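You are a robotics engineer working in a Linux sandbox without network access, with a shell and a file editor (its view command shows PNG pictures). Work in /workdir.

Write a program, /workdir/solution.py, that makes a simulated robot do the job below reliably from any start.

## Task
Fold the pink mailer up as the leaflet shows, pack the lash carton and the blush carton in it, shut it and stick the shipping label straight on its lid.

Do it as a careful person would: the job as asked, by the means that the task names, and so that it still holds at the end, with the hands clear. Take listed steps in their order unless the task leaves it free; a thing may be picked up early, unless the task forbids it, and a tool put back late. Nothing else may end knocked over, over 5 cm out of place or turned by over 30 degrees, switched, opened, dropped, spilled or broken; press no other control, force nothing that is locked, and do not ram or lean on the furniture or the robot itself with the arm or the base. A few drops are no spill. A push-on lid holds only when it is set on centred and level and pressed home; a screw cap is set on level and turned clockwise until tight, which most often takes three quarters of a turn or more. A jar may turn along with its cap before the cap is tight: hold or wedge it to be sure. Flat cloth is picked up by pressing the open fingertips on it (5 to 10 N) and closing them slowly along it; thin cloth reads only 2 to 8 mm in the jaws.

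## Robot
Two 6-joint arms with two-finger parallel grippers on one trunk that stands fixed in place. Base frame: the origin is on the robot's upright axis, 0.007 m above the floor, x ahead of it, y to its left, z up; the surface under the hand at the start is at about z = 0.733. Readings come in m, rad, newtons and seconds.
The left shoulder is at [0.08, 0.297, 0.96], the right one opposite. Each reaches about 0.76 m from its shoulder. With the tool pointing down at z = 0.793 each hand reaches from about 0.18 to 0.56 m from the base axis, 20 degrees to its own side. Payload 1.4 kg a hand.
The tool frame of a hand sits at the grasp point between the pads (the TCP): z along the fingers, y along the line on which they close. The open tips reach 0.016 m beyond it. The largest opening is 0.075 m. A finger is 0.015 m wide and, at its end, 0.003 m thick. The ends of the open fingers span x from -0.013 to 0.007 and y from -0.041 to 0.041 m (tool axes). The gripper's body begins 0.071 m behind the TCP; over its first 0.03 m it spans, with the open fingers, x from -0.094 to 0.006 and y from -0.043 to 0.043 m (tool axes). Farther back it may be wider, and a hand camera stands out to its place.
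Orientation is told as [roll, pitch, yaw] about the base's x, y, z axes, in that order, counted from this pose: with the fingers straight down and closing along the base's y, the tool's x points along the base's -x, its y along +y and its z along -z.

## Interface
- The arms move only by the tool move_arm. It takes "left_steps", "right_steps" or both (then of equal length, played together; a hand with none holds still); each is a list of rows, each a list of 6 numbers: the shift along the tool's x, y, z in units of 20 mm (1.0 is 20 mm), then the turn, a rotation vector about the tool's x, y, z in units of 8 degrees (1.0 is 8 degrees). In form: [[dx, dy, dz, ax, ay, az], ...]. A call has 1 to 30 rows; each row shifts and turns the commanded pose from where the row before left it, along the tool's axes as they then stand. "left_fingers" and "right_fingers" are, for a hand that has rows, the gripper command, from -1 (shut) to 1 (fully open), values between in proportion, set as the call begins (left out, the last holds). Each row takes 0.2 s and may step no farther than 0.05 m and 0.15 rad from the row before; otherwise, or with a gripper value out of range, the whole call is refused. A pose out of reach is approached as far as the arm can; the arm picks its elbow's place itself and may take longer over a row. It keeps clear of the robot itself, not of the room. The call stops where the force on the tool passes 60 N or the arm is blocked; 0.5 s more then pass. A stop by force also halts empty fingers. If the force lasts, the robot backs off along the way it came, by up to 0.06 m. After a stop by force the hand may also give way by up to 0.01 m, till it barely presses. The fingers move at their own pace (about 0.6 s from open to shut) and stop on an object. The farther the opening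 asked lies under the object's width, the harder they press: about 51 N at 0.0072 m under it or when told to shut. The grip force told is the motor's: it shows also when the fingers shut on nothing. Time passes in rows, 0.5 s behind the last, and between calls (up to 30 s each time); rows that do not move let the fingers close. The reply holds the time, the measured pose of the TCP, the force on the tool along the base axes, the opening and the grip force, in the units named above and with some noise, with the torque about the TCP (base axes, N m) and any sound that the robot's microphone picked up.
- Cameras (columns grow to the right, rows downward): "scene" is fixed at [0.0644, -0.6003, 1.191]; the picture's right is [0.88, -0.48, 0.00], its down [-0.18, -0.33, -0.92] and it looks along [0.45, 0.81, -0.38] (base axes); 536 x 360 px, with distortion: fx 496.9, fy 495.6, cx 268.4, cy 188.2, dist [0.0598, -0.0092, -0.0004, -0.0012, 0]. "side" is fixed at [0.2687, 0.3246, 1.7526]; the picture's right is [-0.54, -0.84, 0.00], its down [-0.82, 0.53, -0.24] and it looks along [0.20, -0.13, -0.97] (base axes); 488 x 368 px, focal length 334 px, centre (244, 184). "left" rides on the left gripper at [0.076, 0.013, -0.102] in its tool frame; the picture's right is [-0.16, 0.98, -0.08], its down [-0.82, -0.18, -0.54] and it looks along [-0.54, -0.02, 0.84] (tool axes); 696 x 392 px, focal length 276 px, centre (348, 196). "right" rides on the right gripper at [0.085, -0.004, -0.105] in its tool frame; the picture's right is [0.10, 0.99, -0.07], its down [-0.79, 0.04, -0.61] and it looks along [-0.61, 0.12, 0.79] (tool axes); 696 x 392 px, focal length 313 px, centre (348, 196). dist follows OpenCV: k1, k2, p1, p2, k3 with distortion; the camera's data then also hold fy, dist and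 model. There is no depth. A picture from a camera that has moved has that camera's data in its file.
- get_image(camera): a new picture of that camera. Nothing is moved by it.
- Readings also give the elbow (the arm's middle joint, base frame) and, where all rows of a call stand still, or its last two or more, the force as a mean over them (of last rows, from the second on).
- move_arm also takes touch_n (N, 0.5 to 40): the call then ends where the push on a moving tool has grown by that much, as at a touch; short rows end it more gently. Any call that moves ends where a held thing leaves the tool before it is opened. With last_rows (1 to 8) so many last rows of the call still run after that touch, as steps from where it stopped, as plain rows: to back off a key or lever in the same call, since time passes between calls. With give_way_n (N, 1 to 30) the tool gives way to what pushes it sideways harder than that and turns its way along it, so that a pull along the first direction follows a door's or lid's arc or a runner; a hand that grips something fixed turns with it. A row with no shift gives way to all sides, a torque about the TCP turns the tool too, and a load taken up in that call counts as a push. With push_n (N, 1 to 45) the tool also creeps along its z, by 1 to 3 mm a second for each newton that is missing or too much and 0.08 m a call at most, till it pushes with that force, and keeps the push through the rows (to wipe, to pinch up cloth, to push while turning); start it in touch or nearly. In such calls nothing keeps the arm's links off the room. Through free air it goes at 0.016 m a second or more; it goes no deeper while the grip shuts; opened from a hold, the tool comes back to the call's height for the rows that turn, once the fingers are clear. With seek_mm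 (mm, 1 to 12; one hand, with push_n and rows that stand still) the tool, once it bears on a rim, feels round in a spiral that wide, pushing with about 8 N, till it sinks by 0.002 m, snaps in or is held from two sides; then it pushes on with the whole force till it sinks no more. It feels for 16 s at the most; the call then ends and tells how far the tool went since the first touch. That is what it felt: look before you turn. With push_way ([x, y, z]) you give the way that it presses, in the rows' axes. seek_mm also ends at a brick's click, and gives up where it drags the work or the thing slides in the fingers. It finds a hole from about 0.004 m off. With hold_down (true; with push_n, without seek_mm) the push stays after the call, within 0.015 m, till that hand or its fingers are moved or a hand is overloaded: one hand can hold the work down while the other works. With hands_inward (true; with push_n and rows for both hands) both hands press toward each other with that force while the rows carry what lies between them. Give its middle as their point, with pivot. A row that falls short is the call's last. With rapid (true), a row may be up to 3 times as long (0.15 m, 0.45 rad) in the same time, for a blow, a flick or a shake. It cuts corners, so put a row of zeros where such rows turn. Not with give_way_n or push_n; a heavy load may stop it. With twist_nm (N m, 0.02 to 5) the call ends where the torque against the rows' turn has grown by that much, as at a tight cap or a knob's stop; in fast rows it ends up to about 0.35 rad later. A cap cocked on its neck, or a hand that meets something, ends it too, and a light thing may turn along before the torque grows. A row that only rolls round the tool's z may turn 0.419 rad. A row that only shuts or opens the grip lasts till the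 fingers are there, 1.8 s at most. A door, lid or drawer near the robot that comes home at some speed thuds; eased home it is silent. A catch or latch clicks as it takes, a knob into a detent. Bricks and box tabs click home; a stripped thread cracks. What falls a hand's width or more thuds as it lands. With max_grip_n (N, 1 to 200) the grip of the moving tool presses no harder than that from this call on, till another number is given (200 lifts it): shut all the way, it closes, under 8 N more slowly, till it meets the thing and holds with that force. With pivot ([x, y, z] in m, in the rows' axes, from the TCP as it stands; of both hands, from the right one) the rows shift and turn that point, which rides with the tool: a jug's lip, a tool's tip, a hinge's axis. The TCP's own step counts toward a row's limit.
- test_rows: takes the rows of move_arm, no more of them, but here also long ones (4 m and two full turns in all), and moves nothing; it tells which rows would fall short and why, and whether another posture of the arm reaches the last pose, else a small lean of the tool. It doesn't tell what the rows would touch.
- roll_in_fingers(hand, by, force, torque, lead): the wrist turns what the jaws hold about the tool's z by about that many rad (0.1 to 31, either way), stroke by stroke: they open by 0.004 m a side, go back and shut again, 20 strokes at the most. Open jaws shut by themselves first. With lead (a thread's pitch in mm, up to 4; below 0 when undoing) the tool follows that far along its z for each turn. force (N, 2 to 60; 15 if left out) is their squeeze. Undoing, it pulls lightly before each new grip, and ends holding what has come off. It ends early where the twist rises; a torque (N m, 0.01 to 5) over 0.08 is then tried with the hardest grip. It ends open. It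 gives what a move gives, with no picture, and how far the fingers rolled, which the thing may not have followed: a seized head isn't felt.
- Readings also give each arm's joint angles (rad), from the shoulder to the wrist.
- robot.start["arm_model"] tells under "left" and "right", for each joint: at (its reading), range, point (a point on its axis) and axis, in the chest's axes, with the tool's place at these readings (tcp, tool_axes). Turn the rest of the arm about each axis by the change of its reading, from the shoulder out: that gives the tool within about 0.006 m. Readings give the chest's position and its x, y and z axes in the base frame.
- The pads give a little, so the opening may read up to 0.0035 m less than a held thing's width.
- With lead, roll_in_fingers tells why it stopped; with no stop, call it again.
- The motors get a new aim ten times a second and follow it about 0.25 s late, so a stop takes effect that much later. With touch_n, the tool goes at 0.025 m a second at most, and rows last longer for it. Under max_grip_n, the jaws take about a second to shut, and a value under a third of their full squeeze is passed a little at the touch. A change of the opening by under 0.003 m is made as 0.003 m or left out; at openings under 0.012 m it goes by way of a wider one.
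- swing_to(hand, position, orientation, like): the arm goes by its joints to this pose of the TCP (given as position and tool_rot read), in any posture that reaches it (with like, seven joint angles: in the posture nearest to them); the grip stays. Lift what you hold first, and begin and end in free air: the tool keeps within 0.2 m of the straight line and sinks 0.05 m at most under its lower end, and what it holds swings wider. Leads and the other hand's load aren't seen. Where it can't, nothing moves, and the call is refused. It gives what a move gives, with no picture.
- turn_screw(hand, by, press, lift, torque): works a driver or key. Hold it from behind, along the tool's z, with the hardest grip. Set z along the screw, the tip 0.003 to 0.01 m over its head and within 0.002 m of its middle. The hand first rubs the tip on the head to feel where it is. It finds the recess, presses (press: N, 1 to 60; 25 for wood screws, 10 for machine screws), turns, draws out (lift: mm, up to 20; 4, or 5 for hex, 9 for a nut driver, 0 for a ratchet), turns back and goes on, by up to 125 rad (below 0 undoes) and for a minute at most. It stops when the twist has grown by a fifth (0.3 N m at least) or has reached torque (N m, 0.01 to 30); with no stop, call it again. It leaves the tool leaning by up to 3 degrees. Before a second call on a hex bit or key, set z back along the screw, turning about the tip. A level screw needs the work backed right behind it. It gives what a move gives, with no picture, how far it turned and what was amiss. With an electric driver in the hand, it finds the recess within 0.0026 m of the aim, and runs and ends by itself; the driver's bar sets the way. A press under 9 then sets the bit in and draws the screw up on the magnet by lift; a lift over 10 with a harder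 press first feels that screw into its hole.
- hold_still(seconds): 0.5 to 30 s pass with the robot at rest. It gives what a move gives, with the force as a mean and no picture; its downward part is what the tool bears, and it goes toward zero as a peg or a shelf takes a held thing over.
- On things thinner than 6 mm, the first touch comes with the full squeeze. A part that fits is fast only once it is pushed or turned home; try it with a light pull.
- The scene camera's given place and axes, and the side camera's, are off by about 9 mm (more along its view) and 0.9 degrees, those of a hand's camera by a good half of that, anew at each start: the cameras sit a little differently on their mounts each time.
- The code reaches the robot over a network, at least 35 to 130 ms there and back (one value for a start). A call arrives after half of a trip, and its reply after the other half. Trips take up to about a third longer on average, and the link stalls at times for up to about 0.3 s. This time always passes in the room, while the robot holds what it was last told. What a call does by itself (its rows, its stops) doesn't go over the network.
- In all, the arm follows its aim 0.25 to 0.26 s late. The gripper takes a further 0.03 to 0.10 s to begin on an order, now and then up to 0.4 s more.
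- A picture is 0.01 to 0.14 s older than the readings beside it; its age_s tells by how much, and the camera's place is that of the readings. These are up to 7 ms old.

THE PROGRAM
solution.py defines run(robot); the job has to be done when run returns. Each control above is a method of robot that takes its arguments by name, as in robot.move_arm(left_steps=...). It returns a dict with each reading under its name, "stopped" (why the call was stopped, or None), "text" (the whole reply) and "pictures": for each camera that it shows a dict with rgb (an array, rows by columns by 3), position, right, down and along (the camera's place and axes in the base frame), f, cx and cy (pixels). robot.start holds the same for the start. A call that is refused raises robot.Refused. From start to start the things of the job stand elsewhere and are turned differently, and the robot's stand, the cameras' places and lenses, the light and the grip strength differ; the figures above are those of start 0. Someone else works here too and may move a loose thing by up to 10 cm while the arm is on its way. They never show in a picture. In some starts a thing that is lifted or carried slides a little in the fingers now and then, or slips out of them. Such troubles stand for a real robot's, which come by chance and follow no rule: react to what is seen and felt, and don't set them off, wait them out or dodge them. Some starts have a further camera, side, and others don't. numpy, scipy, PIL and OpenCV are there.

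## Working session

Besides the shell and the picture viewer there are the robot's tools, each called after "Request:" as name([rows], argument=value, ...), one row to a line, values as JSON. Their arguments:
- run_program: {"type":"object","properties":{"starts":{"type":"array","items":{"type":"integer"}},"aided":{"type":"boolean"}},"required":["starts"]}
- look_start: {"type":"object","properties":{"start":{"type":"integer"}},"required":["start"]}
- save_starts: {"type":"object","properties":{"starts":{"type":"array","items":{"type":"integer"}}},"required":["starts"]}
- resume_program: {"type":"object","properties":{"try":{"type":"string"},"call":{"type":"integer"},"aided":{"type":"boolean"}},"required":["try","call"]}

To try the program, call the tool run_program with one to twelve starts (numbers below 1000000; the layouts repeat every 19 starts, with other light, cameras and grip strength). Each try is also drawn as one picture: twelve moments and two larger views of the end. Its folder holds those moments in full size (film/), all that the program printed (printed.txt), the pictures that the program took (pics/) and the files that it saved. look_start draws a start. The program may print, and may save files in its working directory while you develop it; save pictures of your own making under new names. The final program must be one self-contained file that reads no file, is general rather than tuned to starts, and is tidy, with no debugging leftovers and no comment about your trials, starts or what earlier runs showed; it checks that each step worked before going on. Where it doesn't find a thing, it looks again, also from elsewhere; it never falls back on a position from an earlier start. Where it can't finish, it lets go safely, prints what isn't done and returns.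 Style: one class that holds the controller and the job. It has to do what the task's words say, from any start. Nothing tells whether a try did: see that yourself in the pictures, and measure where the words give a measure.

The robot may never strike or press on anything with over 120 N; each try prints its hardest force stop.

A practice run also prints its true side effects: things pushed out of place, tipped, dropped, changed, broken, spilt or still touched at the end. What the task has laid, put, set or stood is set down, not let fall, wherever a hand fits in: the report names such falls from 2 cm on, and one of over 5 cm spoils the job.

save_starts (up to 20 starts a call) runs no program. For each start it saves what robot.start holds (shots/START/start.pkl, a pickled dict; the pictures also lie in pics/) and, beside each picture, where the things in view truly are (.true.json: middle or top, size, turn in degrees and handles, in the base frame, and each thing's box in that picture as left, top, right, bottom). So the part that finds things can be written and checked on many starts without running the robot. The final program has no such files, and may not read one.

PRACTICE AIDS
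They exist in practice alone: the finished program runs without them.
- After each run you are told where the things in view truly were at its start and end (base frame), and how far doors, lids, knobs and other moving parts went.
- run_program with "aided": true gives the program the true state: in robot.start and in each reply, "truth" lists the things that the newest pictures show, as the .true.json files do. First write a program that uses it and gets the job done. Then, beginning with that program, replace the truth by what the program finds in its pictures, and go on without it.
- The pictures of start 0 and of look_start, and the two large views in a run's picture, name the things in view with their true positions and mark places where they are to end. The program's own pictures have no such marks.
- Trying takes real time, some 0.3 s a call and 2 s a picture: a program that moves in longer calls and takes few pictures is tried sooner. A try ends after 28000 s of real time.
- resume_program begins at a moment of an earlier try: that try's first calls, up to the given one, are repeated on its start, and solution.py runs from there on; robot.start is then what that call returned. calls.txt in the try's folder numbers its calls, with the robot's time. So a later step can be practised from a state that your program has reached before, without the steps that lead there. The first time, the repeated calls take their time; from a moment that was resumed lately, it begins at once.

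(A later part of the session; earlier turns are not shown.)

```bash
cd /workdir && cat src/d_plan.py src/c_track.py; cat dev/e30.py dev/devlib.py m.sh b.sh x.sh y.sh g.sh
```

```text
    # ---------------------------------------------------------------- making room

    def feeder_gap(self, balls):
        """How far the nearest of the balls is from the feeder and its label."""
        return np.inf if self.label is None else block_gap(balls, self.label @ pose((0, 28, -37)), (61, 71, 38))

    def ease(self, hand, *points):
        """How far, roughly in mm, path points stay from the arm's limits, its body and the feeder; 25 is ample."""
        least = 25
        for tip, _ in points:
            joints, room = arm_joints(hand, tip @ pose(-TIP))
            frames = arm_frames(hand, joints)
            least = min(least, 100 * room - 7, body_gap(frames), self.feeder_gap(arm_balls(frames)))
        return least

    def plan_places(self):
        """Chooses the mailer's pose for each stage: as far right as the feeder lets it and the right hand be."""
        def first_clear(x, heading, least, most, points, margin):
            for y in np.arange(least, most + 1, 10):
                frame = level_pose(x, y, self.table, (heading - 90) * DEG)
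                if self.feeder_gap(np.c_[carry(frame, points), np.zeros(len(points))]) > margin:
                    break
            return frame

        depth = np.clip(carry(self.box, OUTLINE)[:, 0].max() - 295, 345, 400)
        self.places = {"flat": first_clear(depth, 10, max(0, self.middle), 160, OUTLINE, 35),
                       "right": first_clear(420, 0, 50, 220, RIGHT_SWEEP, 26),
                       "left": first_clear(415, 2, 30, 110, [(206, -60, 0), (190, 60, 0)], 42)}
        self.places["lid"] = pose((30, 0, 0)) @ self.places["left"]
        for x in (425, 440, 455):
            self.places["walls"] = first_clear(x, 2, 90, 150, OUTLINE, 50)
            if self.table_margin(carry(self.places["walls"], (-160, -82, 0))) > 25:
                break

    def room_for(self, name, frame, size):
        """How far a carton at a frame is from all that the blank will sweep, the other carton and the table's edge."""
        points = carry(frame, [(x, y, 0) * np.r_[size, 0] for x in (-0.5, 0, 0.5) for y in (-0.5, 0.5)])
        other, other_size = self.cartons["blush" if name == "lash" else "lash"]
        hubs = np.array([carry(place, HUB) for place in (self.box, *self.places.values())])
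        return min(np.linalg.norm(points[:, None] - hubs, axis=2).min() - 260, self.table_margin(points) - 10,
                   block_gap(np.c_[points, np.zeros(6)], other, np.r_[other_size / 2, 20]) - 35)

    def on_table(self, hand, place, push=(0, 0, 0)):
        """The path point for fingers that stand on the table, leaning as far as the arm's reach asks."""
        x, y = place[0] - 60, place[1] - 300 * SIDE[hand]
        return spot(BASE, place, hand_rot(-4 * SIDE[hand], np.clip((450 - np.hypot(x, y)) / 4.5, -25, 0), np.arctan2(y, x) / DEG / 2), push)

    def in_nook(self, hand, nook, facing, poses):
        """The path on which a fingertip goes down by a nook of the blank, bears into it and takes it through poses."""
        seat, out = np.array([*nook[:2], 0]), slant(90, nook[2])
        inward = unit(unit([*facing[:2], 0] - seat) - 0.5 * out)

        def point(frame, off=0, z=0, press=0, squeeze=0, lead=0):
            push = lead + frame[:3, :3] @ (squeeze * inward - [0, 0, press])
            return self.on_table(hand, carry(frame, seat + off * out + [0, 0, z]), push)

        path = [point(poses[0], 9, z) for z in (70, 10)] + [point(poses[0], 9, 0, 1), point(poses[0], 7, 0, 4), point(poses[0], 0, 0, 4, 1)]
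        path += [point(b, 0, 0, 4, 1, 4 * unit(carry(b, seat) - carry(a, seat))) for a, b in zip(poses, poses[1:])]
        return path + [point(poses[-1], 10, 0, 1, -1), point(poses[-1], 22, 15), point(poses[-1], 22, 70)]

    def plan_stroke(self, target):
        """The nooks and the poses of the first of the strokes that most surely slide the blank to a pose."""
        @cache
        def footing(hand, x, y):
            places = [(x, y, self.table + z) for z in (0, 70)]
            return min(self.ease(hand, *(self.on_table(hand, place) for place in places)), self.table_margin(places) - 10)

        @cache
        def stroke(start, end):
            shares = np.linspace(0, (1.5, 1.5, 1), 7).clip(0, 1)
            poses = [level_pose(x, y, self.table, yaw) @ pose(-HUB) for x, y, yaw in start + shares * np.subtract(end, start)]
            room = FREE_DEPTH - max(carry(invert(self.corner) @ frame, OUTLINE)[:, 0].max() for frame in poses[2::2])
            options = []
            for pair in NOOKS:
                nooks = sorted(pair, key=lambda nook: -poses[3][1, :2] @ nook[:2])
                seats = np.array([carry(frame, np.multiply(nooks, (1.04, 1.04, 0)))[:, :2] for frame in poses])
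                abreast = min(unit(left - right)[1] for left, right in seats[::6])
                ease = -200 if abreast < 0.5 else min(footing(hand, *seat) for both in seats.round(-1) for hand, seat in zip(SIDE, both))
                options.append((30 - 20 * abreast + (15 - min(15, ease, room)) ** 2 / 10, nooks))
            return *min(options), poses

        @cache
        def best(state, left):
            if state == final or not left:
                return 0 if state == final else np.inf, None
            ahead = [other for other in states if other != state and 0 <= np.sign(swing) * (other[2] - state[2]) < 76 * DEG]
            return min((stroke(state, other)[0] + best(other, left - 1)[0], other) for other in ahead)

        swing, (x, y, _) = wrap(yaw_of(target) - yaw_of(self.box)), carry(target, HUB)
        yaws = yaw_of(self.box) + np.linspace(0, swing, int(abs(swing) / (14 * DEG)) + 2)
        now, final = (*carry(self.box, HUB)[:2], yaws[0]), (x, y, yaws[-1])
        states = [(x + farther, y, yaw) for farther in (-30, 0, 30, 60, 90) for yaw in yaws]
        return stroke(now, best(now, 6)[1])[1:]

    def slide_blank(self, target):
        """Takes the flat blank between two fingertips and slides it toward a pose, as far as one stroke goes."""
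        (left, right), poses = self.plan_stroke(target)
        paths = {"left": self.in_nook("left", left, right, poses), "right": self.in_nook("right", right, left, poses)}
        self.box = poses[-1]
        self.move(fingers={hand: 0 for hand in SIDE}, speed=200, **{hand: path[:2] for hand, path in paths.items()})
        self.settle(*SIDE, within=2); status(self, "over", *SIDE)
        self.move(speed=100, **{hand: path[2:-3] for hand, path in paths.items()}); status(self, f"slid to {yaw_of(self.box) / DEG + 90:.0f}", *SIDE)
        for _ in range(2):
            lags = {hand: (self.goal[hand][0] - self.tip(hand))[:3, 3] * [1, 1, 0] for hand in SIDE}
            if max(map(np.linalg.norm, lags.values())) > 10:
                self.move(**{hand: [(self.goal[hand][0], self.goal[hand][1] + [np.clip(0.18 * lag, -6, 6), (0, 0, 0)])]
                             for hand, lag in lags.items()}); status(self, "slid on", *SIDE)
        self.move(**{hand: path[-3:] for hand, path in paths.items()})

    def bring_blank(self):
        """Slides the flat blank until it lies with its lid away from the robot and its left back ear in reach."""
        target = self.places["flat"]
        for stroke in range(10):
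            off = (self.box - target)[:2, 3]
            if (abs(wrap(yaw_of(target) - yaw_of(self.box))) < (6 + stroke) * DEG and -25 < off[1] < 60 and off[0] > -15
                    and carry(self.box, (-147, 88, 0))[0] < 480 + 2 * stroke):
                return
            self.slide_blank(target)
            self.locate(SIDE)
        raise RuntimeError("the flat mailer could not be slid into place")


    # ---------------------------------------------------------------- following the mailer as it is folded

    def evidence(self, view):
        """Adds to a view where it shows pink card (1) or clearly none (-1), and its edges as doubled directions."""
        red, blue, light = self.hues(view)
        (table, card), arms = self.colours[view["name"]], np.zeros(view["rgb"].shape[:2], np.uint8)
        usual = (card - table) @ [2, -2.5, 0.5]
        pink = np.minimum(4 * (2 * red + 0.5 * blue) / usual - 2.4, view["rgb"][..., 0] / 12 - 3.5).clip(-1, 1)
        for hand in set(SIDE) - {view["name"]}:
            balls = arm_balls(arm_frames(hand, self.read_joints(hand)))
            for pixel, depth, radius in zip(*project(view, balls[:, :3]), balls[:, 3]):
                if depth > 60:
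                    cv2.circle(arms, np.int32(pixel).tolist(), int(view["f"] * radius / depth), 1, -1)
        dark = cv2.morphologyEx(np.uint8((light < -0.7) & (pink < 0)), cv2.MORPH_OPEN, np.ones((7, 7), np.uint8))
        other = (arms | dark).astype(bool) & (pink < 0)
        for name in CARTONS:
            other |= self.carton_pixels(view, name)[0]
        pixel = np.linalg.norm((view["eye"] - self.box)[:3, 3]) / view["f"]
        colour = log_colour(view["rgb"])
        slope = cv2.Sobel(colour, -1, 1, 0) + 1j * cv2.Sobel(colour, -1, 0, 1)
        edges = (slope**2).sum(2) / ((np.abs(slope)**2).sum(2) + 0.1) * (1 - cv2.dilate(dark, np.ones((7, 7), np.uint8)))
        edges = cv2.GaussianBlur(np.float32(np.dstack([edges.real, edges.imag])), (0, 0), 2 / pixel)
        return dict(view, pink=cv2.resize(np.float32(pink * ~other), None, fx=0.5, fy=0.5, interpolation=cv2.INTER_AREA),
                    edges=edges, pixel=min(pixel, 1.3))

    def agreement(self, views, box, angles):
        """The pink area and the other area that the mailer would cover in the views, and the length of its edges seen."""
        frames = box @ np.array(list(folded(angles).values()))
        corners, points, ahead = (np.einsum("nij,nj->ni", frames[index, :3], places) for index, places in MODEL)
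        sums = np.zeros(3)
        for view in views:
            cover = np.zeros_like(view["pink"])
            for polygon in np.int32(8 * project(view, corners)[0].clip(-9e3, 9e3) - 4).reshape(-1, 8, 2):
                cv2.fillConvexPoly(cover, polygon, 1, shift=4)
            covered = view["pink"][cover > 0] * (2 * view["pixel"])**2
            sums[:2] += covered.clip(0).sum(), -covered.clip(None, 0).sum()
            pixels, depth = project(view, points)
            shown = in_view(view, pixels, depth)
            eye = np.einsum("pji,pj->pi", frames[:, :3, :3], view["eye"][:3, 3] - frames[:, :3, 3])[:, None]
            rays = (points[shown] - view["eye"][:3, 3]) @ frames[:, :3, :3]
            share = (CARD / 2 - eye[..., 2]) / (rays[..., 2] + 1e-9)
            x, y = (np.abs(eye[..., i] + share * rays[..., i] - EXTENTS[:, i, None]) < EXTENTS[:, i + 2, None] for i in (0, 1))
            shown[shown] = ~(x & y & (share > 0) & (share < 0.99)).any(0)
            if shown.any():
                steps = (project(view, ahead[shown])[0] - pixels[shown]) @ [1, 1j]
                found = sample(view["edges"], pixels[shown][None])[0] @ [1, -1j]
                sums[2] -= (found * steps**2 / (np.abs(steps) + 1e-6)).real.sum() * view["pixel"]
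        return sums

    def fit_mailer(self, views, names, widely=False):
        """Fits the mailer's pose and the named creases to the views; gives the share of it that they contradict."""
        start = self.box
        guess = np.r_[0, 0, 0, [self.angles[name] for name in names]]
        ranges = [range(-120, 121, 30)] * 2 + [range(-180, 181, 30)] + [
            range(*SWING.get(name.split()[-1], (0, 101)), 4) for name in names]

        def unpack(x):
            angles = {**self.angles, **dict(zip(names, x[3:]))}
            angles.update({side + " top": angles[side + " inner"] for side in SIDE})
            return start @ level_pose(x[0], x[1], 0, x[2] / 120), angles

        def cost(x):
            pink, other, length = self.agreement(views, *unpack(x))
            return (other - pink) / 16 - length + 0.5 * np.abs(x - guess)[3:].clip(0, 30).sum()

        def scan(x, indices, stride=1):
            grid = list(product(*(ranges[index][::stride] for index in indices)))
            trials = np.tile(x, (len(grid) + 1, 1))
            trials[1:, indices] = grid
            return min(trials, key=cost)

        def polish(x, count, step):
            simplex = x[:count] + step * np.r_[np.zeros((1, count)), np.eye(count)]
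            fit = minimize(lambda part: cost(np.r_[part, x[count:]]), x[:count], method="Nelder-Mead",
                           options=dict(initial_simplex=simplex, xatol=0.7, fatol=3, maxfev=30 * count))
            return np.r_[fit.x, x[count:]]

        x = polish(polish(scan(guess, [0, 1, 2]) if widely else guess, 3, 25), 3, -6)
        for pair in (("left outer", "left inner"), ("right outer", "right inner"), ("back", "lid"), ("lid", "tuck")):
            if set(pair) <= set(names):
                x = scan(x, [3 + names.index(name) for name in pair], 3)
        for step in (4, -4, 2):
            for index in range(3, len(x)):
                x = scan(x, [index])
            x = polish(x, len(x), step)
        self.box, angles = unpack(x)
        self.angles.update(angles)
        pink, other, _ = self.agreement(views, self.box, angles)
        return (other + 500) / (pink + other + 1)

    def stand_by(self, hand):
        """A path point beside the mailer from which the hand's camera sees all of it."""
        side = SIDE[hand]
        place = np.clip(self.box[0, 3] - 10, 380, 440), np.clip(self.box[1, 3], -100, 200) + 200 * side, self.table + 150
        return spot(BASE, place, aimed(slant(20, -65 * side), slant(90, 150 * side)))

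    def locate(self, hands, expected=()):
        """Lets hands stand by and measures the mailer's pose and some creases, given with their expected angles.

        Where that doesn't explain the pictures, it searches widely and for all creases.
        """
        self.travel(0, {hand: self.stand_by(hand) for hand in hands})
        self.angles.update(expected)
        loose = self.loose_creases()
        names = [name for name in loose if name in expected or (name in ("back", "lid") and self.angles["back"] > 50)]
        views = [self.evidence(self.look(camera)) for camera in self.colours]
        doubt = self.fit_mailer(views, names); seen(self, doubt, names)
        if doubt > 0.08:
            doubt = self.fit_mailer(views, loose, widely=True); seen(self, doubt, loose)
        require(doubt < 0.15, "the mailer was lost from sight")

    def loose_creases(self):
        """The creases that the rolled sides don't hold."""
        return [name for name in list(PANELS)[1:] if "top" not in name and ("wing" in name or name.split()[0] not in self.rolled)
                and not (self.rolled and name in ("front", "back"))]
CORNER={1:(257,559,4),2:(385,634,-12),3:(213,540,9),6:(375,487,-11),8:(197,513,14),12:(463,549,-15),17:(404,635,-11),18:(397,494,-10)}
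def fake(j):
    rng=np.random.default_rng(int(j.robot.opt.get('seed',0))); nz=O('noise',0)
    def fc(self,n):
        F=true_pose(self,n+' carton'); F[2,3]=self.table; self.look_from(left=self.pointing('left',F[:3,3],95)); self.cartons[n]=F,np.array(self.robot.T[n+' carton']['size'][:2])*1e3; return self.cartons[n]
    def mc(self,view,n,about):
        F=true_pose(self,n+' carton'); F[2,3]=about[2,3]; return F,self.cartons[n][1]
    def fm(self,views,names,widely=False):
        self.look('scene'); self.box=gauge(self)@true_box(self.robot.T)@level_pose(*rng.normal(0,1.7*nz,2),0,rng.normal(0,1.3*nz)*DEG); self.box[2,3]=self.table; A=true_angles(self.robot.T)
        if max(abs(A[k]-self.angles[k]) for k in self.loose_creases() if k not in names or k=='tuck')>40: names=self.loose_creases()
        self.angles.update({k:A[k]+rng.normal(0,3*nz) for k in names})
        for h in SIDE:
            if h+' inner' in names: self.angles[h+' top']=self.angles[h+' inner']=(A[h+' top']+A[h+' inner'])/2
        return 0.
    M=MailerJob; M.find_carton=fc; M.measure_carton=mc; M.fit_mailer=fm; M.evidence=lambda s,v:v; M.find_label=lambda s:s.look_from(right=s.pointing('right',s.label[:3,3],80))
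    j.colours={}
    if j.corner is None:
        j.label=true_pose(j,'shipping label'); j.middle=np.clip(j.box[1,3],-100,100); x,y,a=CORNER.get(int(j.robot.opt.get('n',9)),(200,680,0)); j.corner=level_pose(x,y,j.table,a*DEG)
        for n in CARTONS: F=true_pose(j,n+' carton'); F[2,3]=j.table; j.cartons[n]=F,np.array(j.robot.T[n+' carton']['size'][:2])*1e3
        j.plan_places()
TAGS='cal placed walls rside lside packed wing1 tuck shut label'.split()
def experiment(j,tag):
    if j.robot.rep: fake(j); tag=tag or 'cal'
    todo=list(zip(TAGS,j.stages().items()))[:9 if j.robot.rep else 10]
    for t,(name,f) in todo[TAGS.index(tag)+1 if tag else 0:][:int(j.robot.opt.get('k',K))]:
        if not j.attempt(name,f): return dprint('FAILED',t)
        if 'pink mailer' in j.robot.T: gauge(j)
        keep(j,t)
    dprint('DONE',t)
LOWB=[]

# ======================= development only =======================
import pickle, time, os, sys, traceback
np.set_printoptions(precision=1,suppress=True,linewidth=220)
_f=None; _p=print
def dprint(*a,**k):
    global _f
    if not os.path.basename(os.getcwd())[:3].isdigit(): return _p(*a,**k)
    if _f is None: _f=open('out.txt','w')
    _p(*a,**k,file=_f,flush=True)
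class Rec:
    def __init__(s,robot):
        s.rep=None; s.opt={}; s.r=robot; s.start=robot.start; s.Refused=robot.Refused; s.log=[('start',{},robot.start,None)]; s.job=None; s.n=0; s.T={}; s.upd(robot.start)
    def upd(s,r):
        s.fresh={t['name']:t for t in r.get('truth') or []}; s.T.update(s.fresh)
    def __getattr__(s,name):
        def f(**k):
            r=getattr(s.r,name)(**k); s.n+=1; s.upd(r); q=dict(r); q['n']=s.n
            if q.get('pictures') and not s.rep: q['pictures']={c:{**p,'rgb':cv2.imencode('.png',p['rgb'])[1]} for c,p in q['pictures'].items()}
            s.log.append((name,k,q,pickle.dumps({a:getattr(s.job,a,None) for a in('aim','goal','box','angles','trim','load','held','rolled','cartons','label','way_back','adrift')}) if s.job else None))
            e=[l for l in r['text'].split('\n') if l and not l.startswith(('left_','right_','chest','time','taken','stops so')) and 'joints allow' not in l]
            if e and name!='test_rows': dprint('   !',s.n,r.get('time'),e)
            return r
        return f
    def save(s): pickle.dump(s.log,open('log.pkl','wb'))
TRUE_NAME={k:'pink mailer '+{'front':'front wall','back':'back wall','tuck':'tuck flap'}.get(k,k).replace('outer','outer wall').replace('inner','inner wall').replace('top','wall top').replace('wing','lid wing') for k in PANELS if k!='floor'}
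def true_angles(T): return {k:T[n]['now'] for k,n in TRUE_NAME.items() if n in T}
BENT={}
def bent(j,h,g):
    a=np.linalg.norm(to_rotvec(g[:3,:3]))/DEG
    if a>2: BENT[h[0]]=max(BENT.get(h[0],0),round(a))
def snap(j,*a,**k):
    if j.robot.rep: j.robot.rep.snap(*a,**k)
def short(n): return ''.join(w[0] for w in n.split()[2:])
def true_box(T):
    m=T['pink mailer']; y=m['yaw']*DEG
    for n in('outer wall',):
        a,b=T.get('pink mailer right '+n),T.get('pink mailer left '+n)
        if a and b and 'pivot' in a: d=np.array(a['pivot'])-b['pivot']; y=np.arctan2(d[1],d[0])
    return level_pose(*(np.array(m['centre'])*1e3-[0,0,1.35]),y)
def status(j,tag='',*hands):
    R=j.robot; s=f'[{R.n} {j.reading["time"]}] {tag}'
    for h in hands: s+=f' {h[0]}{(j.box[:3,:3].T@(j.tip(h)-j.goal[h][0])[:3,3]).round()+0} F{(j.box[:3,:3].T@j.force(h)).round()} w{j.opening(h):.1f}'
    if 'pink mailer' in R.fresh and j.box is not None:
        d=invert(j.box)@getattr(j,'gauge',BASE)@true_box(R.fresh); s+=f' box{d[:3,3].round()} {yaw_of(d)/DEG:.0f}'+(f' tilt{R.fresh["pink mailer"]["tilt"]}' if R.fresh["pink mailer"]["tilt"] else '')
    s+=' '+' '.join(f"{short(n)}={t['now']:.0f}" for n,t in sorted(R.fresh.items()) if 'now' in t and abs(t['now'])>2.5)
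    if BENT: s+=f' BENT{BENT}'; BENT.clear()
    if R.rep: s+=' | '+' '.join(f'{k}:{f:.0f}'.replace(' ','_') for k,f in R.rep.touch.items() if f>.3); R.rep.touch={}
    dprint(s.replace('.  ',' ').replace('. ',' ').replace('.]',']').replace('  ',' '))
def keep(j,tag):
    d={k:v for k,v in j.__dict__.items() if k not in('robot',)}; d['reading']={k:v for k,v in d['reading'].items() if k!='pictures'}
    if j.robot.rep: return j.robot.opt.get('nokeep') or pickle.dump((j.robot.rep.state(),d),open(f'/workdir/st/{tag}.pkl','wb'))
    pickle.dump((j.robot.n,tag,d),open(f'state_{j.robot.n}_{tag}.pkl','wb')); dprint('== state',j.robot.n,tag)
def make_job(robot):
    """fresh job, or the kept state that matches a resumed moment"""
    import glob
    R=Rec(robot)
    if robot.start.get('time',1)==0: j=MailerJob(R); R.job=j; return j,None
    st=robot.start; late=st['text'].startswith('taken')
    if late: st=robot.hold_still(seconds=.5)
    for f in sorted(glob.glob('/workdir/runs/*/state_*.pkl'),reverse=True):
        n,tag,d=pickle.load(open(f,'rb')); r=d['reading']
        if f.split('/')[-2].split('_')[1]==os.getcwd().split('_')[-1] and abs(r['time']-st['time'])<.25+3*late and all(np.abs(np.array(r[k])-st[k]).max()<.003 for k in('left_position','right_position')):
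            j=MailerJob.__new__(MailerJob); j.__dict__.update(d); upgrade(j); j.robot=R; j.reading=st; R.job=j; R.n=n; dprint('resumed',f); return j,tag
    raise Exception('no state '+str({k:v for k,v in st.items() if k in ('time','left_position','right_position')}))
def rpy(r,p,y): return Rotation.from_euler('xyz',[r,p,y],degrees=True).as_matrix()@DOWN
def run(robot):
    j,tag=make_job(robot)
    try: experiment(j,tag)
    except Exception: dprint(' <'.join(f'{f.name}:{f.lineno}' for f in traceback.extract_tb(sys.exc_info()[2])[:0:-1]),repr(sys.exc_info()[1])[:150])
    finally: j.robot.save()
def replay(run):
    """job (from the run's or its parent's kept state) and its views"""
    import glob
    L=pickle.load(open(run+'/log.pkl','rb')); fs=sorted(glob.glob(run+'/state_*.pkl'),key=lambda f:int(f.split('state_')[1].split('_')[0]))
    first=open(run+'/out.txt').readline()
    if first.startswith('resumed'): fs=[first.split()[1]]
    j=MailerJob.__new__(MailerJob); j.__dict__.update(pickle.load(open(fs[0],'rb'))[2]); V=[]; T={}
    for name,k,r,st in L:
        if 'left_position' in r: j.reading=r
        if st: j.__dict__.update(pickle.loads(st))
        fresh={t['name']:t for t in r.get('truth') or []}; T={**T,**fresh}
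        if name=='get_image':
            c=k['camera']; v=dict(r['pictures'][c],name=c,n=r['n'],T=T,fresh=fresh,reading=j.reading,box=j.box,angles=getattr(j,'angles',None)); v['rgb']=cv2.imdecode(v['rgb'],1)
            if c in SIDE: v.update(joints=j.read_joints(c),eye=j.tool(c)@j.mount[c])
            else: v['eye']=j.fixed_eye[c]
            V.append(v)
    return j,V,L
def dirn(lean,az): return np.array([np.sin(lean*DEG)*np.cos(az*DEG),np.sin(lean*DEG)*np.sin(az*DEG),-np.cos(lean*DEG)])
def upgrade(j):
    j.__dict__.setdefault('adrift',set()); j.__dict__.setdefault('held',j.box)
    if not hasattr(j,'load'): j.load={h:SLACK for h in SIDE}; j.goal={h:(g[0],SLACK) for h,g in j.goal.items()}
def contacts(j):
    import mujoco
    r=j.robot.rep; f=np.zeros(6); o=[]
    for i in range(r.d.ncon):
        mujoco.mj_contactForce(r.m,r.d,i,f); a,b=sorted(r.gn[x] for x in r.d.contact.geom[i])
        if f[0]>.2 and (a[1]!='.' or 1): o.append(f'{a}/{b}{carry(invert(j.box),r.d.contact.pos[i]*1e3).round()}{j.box[:3,:3].T@r.d.contact.frame[i].reshape(3,3).T@f[:3]}')
    dprint('      ',*o)
OPT={}
def O(k,v): return OPT.get(k,v)
def moments(j):
    r=j.robot.rep; d=r.d; m=r.m
    dprint({k:(round(d.qfrc_passive[m.jnt_dofadr[r.j[i]]],2),round(d.qpos[r.q[i]]/DEG),round(r.peak[i]/DEG)) for i,k in enumerate(r.names) if k in('back','lid','front','left wing')})
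    for i,h in enumerate(SIDE): dprint(h,j.read_joints(h)/DEG,np.round(d.actuator_force[8*i:8*i+6]*10),j.trim[h]/DEG)
def gauge(j):
    if not hasattr(j,'gauge'): j.gauge=j.box@invert(true_box(j.robot.T))
    return j.gauge
def seen(j,doubt,names):
    R=j.robot; nm=lambda k:''.join(w[0] for w in k.split())
    if 'pink mailer' not in R.T: return dprint(f'[{R.n} {j.reading["time"]}] seen {100*doubt:.0f}% {j.box[:2,3].round()} {yaw_of(j.box)/DEG+90:.0f}',*[f'{nm(k)}={j.angles[k]:.0f}' for k in names])
    A=true_angles(R.T); gauge(j); R.fresh=R.T
    status(j,f'seen {100*doubt:.0f}% '+' '.join(f'{nm(k)}{j.angles[k]-A.get(k,0):+.0f}' for k in names if abs(j.angles[k]-A.get(k,0))>3.5))
def troubled(j):
    dprint('TROUBLE',' <'.join(f'{f.name}:{f.lineno}' for f in traceback.extract_tb(sys.exc_info()[2])[:0:-1] if f.name not in('require','send','move')),str(sys.exc_info()[1])[:150])
    j.robot.fails=j.robot.__dict__.get('fails',0)+1
    if j.robot.fails>=O('fails',5): raise Exception('too many')
def true_pose(j,n):
    t=j.robot.T[n]; return gauge(j)@level_pose(*np.array(t['centre'])*1e3,t['yaw']*DEG)
def cartons(j,rel=True):
    if 'pink mailer' not in j.robot.T: return
    for n in('lash carton','blush carton','shipping label'):
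        F=(invert(gauge(j)@true_box(j.robot.T)) if rel else BASE)@true_pose(j,n); dprint('   ',n.split()[0],F[:3,3].round(),round(yaw_of(F)/DEG),j.robot.T[n]['tilt'],end='')
    dprint()
#!/bin/bash
cd /workdir; ./build.sh dev/e30.py && python3 rep.py "$@" | sed 's/[LR].tip>floor:[12].//; s/box. *-*0 -*0 -*0. -*0//' | cut -c1-400
#!/bin/bash
# b.sh K : dev build that runs K steps
cd /workdir; K=$1 ./build.sh dev/e30.py
#!/bin/bash
# x.sh run from to : log lines between two call numbers
awk -v a=$2 -v b=$3 '/^\[/{n=substr($1,2)+0} n>=a&&n<=b' /workdir/runs/$1/out.txt | grep -vE "\] seen|\[.stops so far: .*. *\]$" | sed -E "s/ F\[[^]]*\]//g; s/^\[([0-9]+) [0-9.]+\]/\1/; s/ (${H:-lbe|lfe|llw|l})=-?[0-9]+//g; s/\[ /[/g" | tr -s ' ' | cut -c1-${W:-150}
#!/bin/bash
sed -E "s/ F\[[^]]*\]//g; s/^\[([0-9]+) ([0-9.]+)\]/\1${T:+ \\2}/; s/ (${H:-lbe|lfe|rbe|rfe|liw|low|lwt|riw|row|rwt|bw|fw})=-?[0-9]+//g; s/\[ /[/g; s/-0([] ])/0\1/g" | tr -s ' ' | cut -c1-${W:-150}
#!/bin/bash
sed -E "s, \\| .*,," | grep -E "^##|seen|TROUBLE|FAILED|DONE|Error|took|lash |blush |slip|on lid|==${1:+|$1}" | grep -v "^$" | sed -E 's/ F\[[^]]*\]//g; s/ \| .*//; s/ [rl](be|fe|iw|ow|wt)=(8[6-9]|9[0-4])//g' | tr -s ' ' | cut -c1-${W:-170} | sed -z 's/\n== state/ ==/g'
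```

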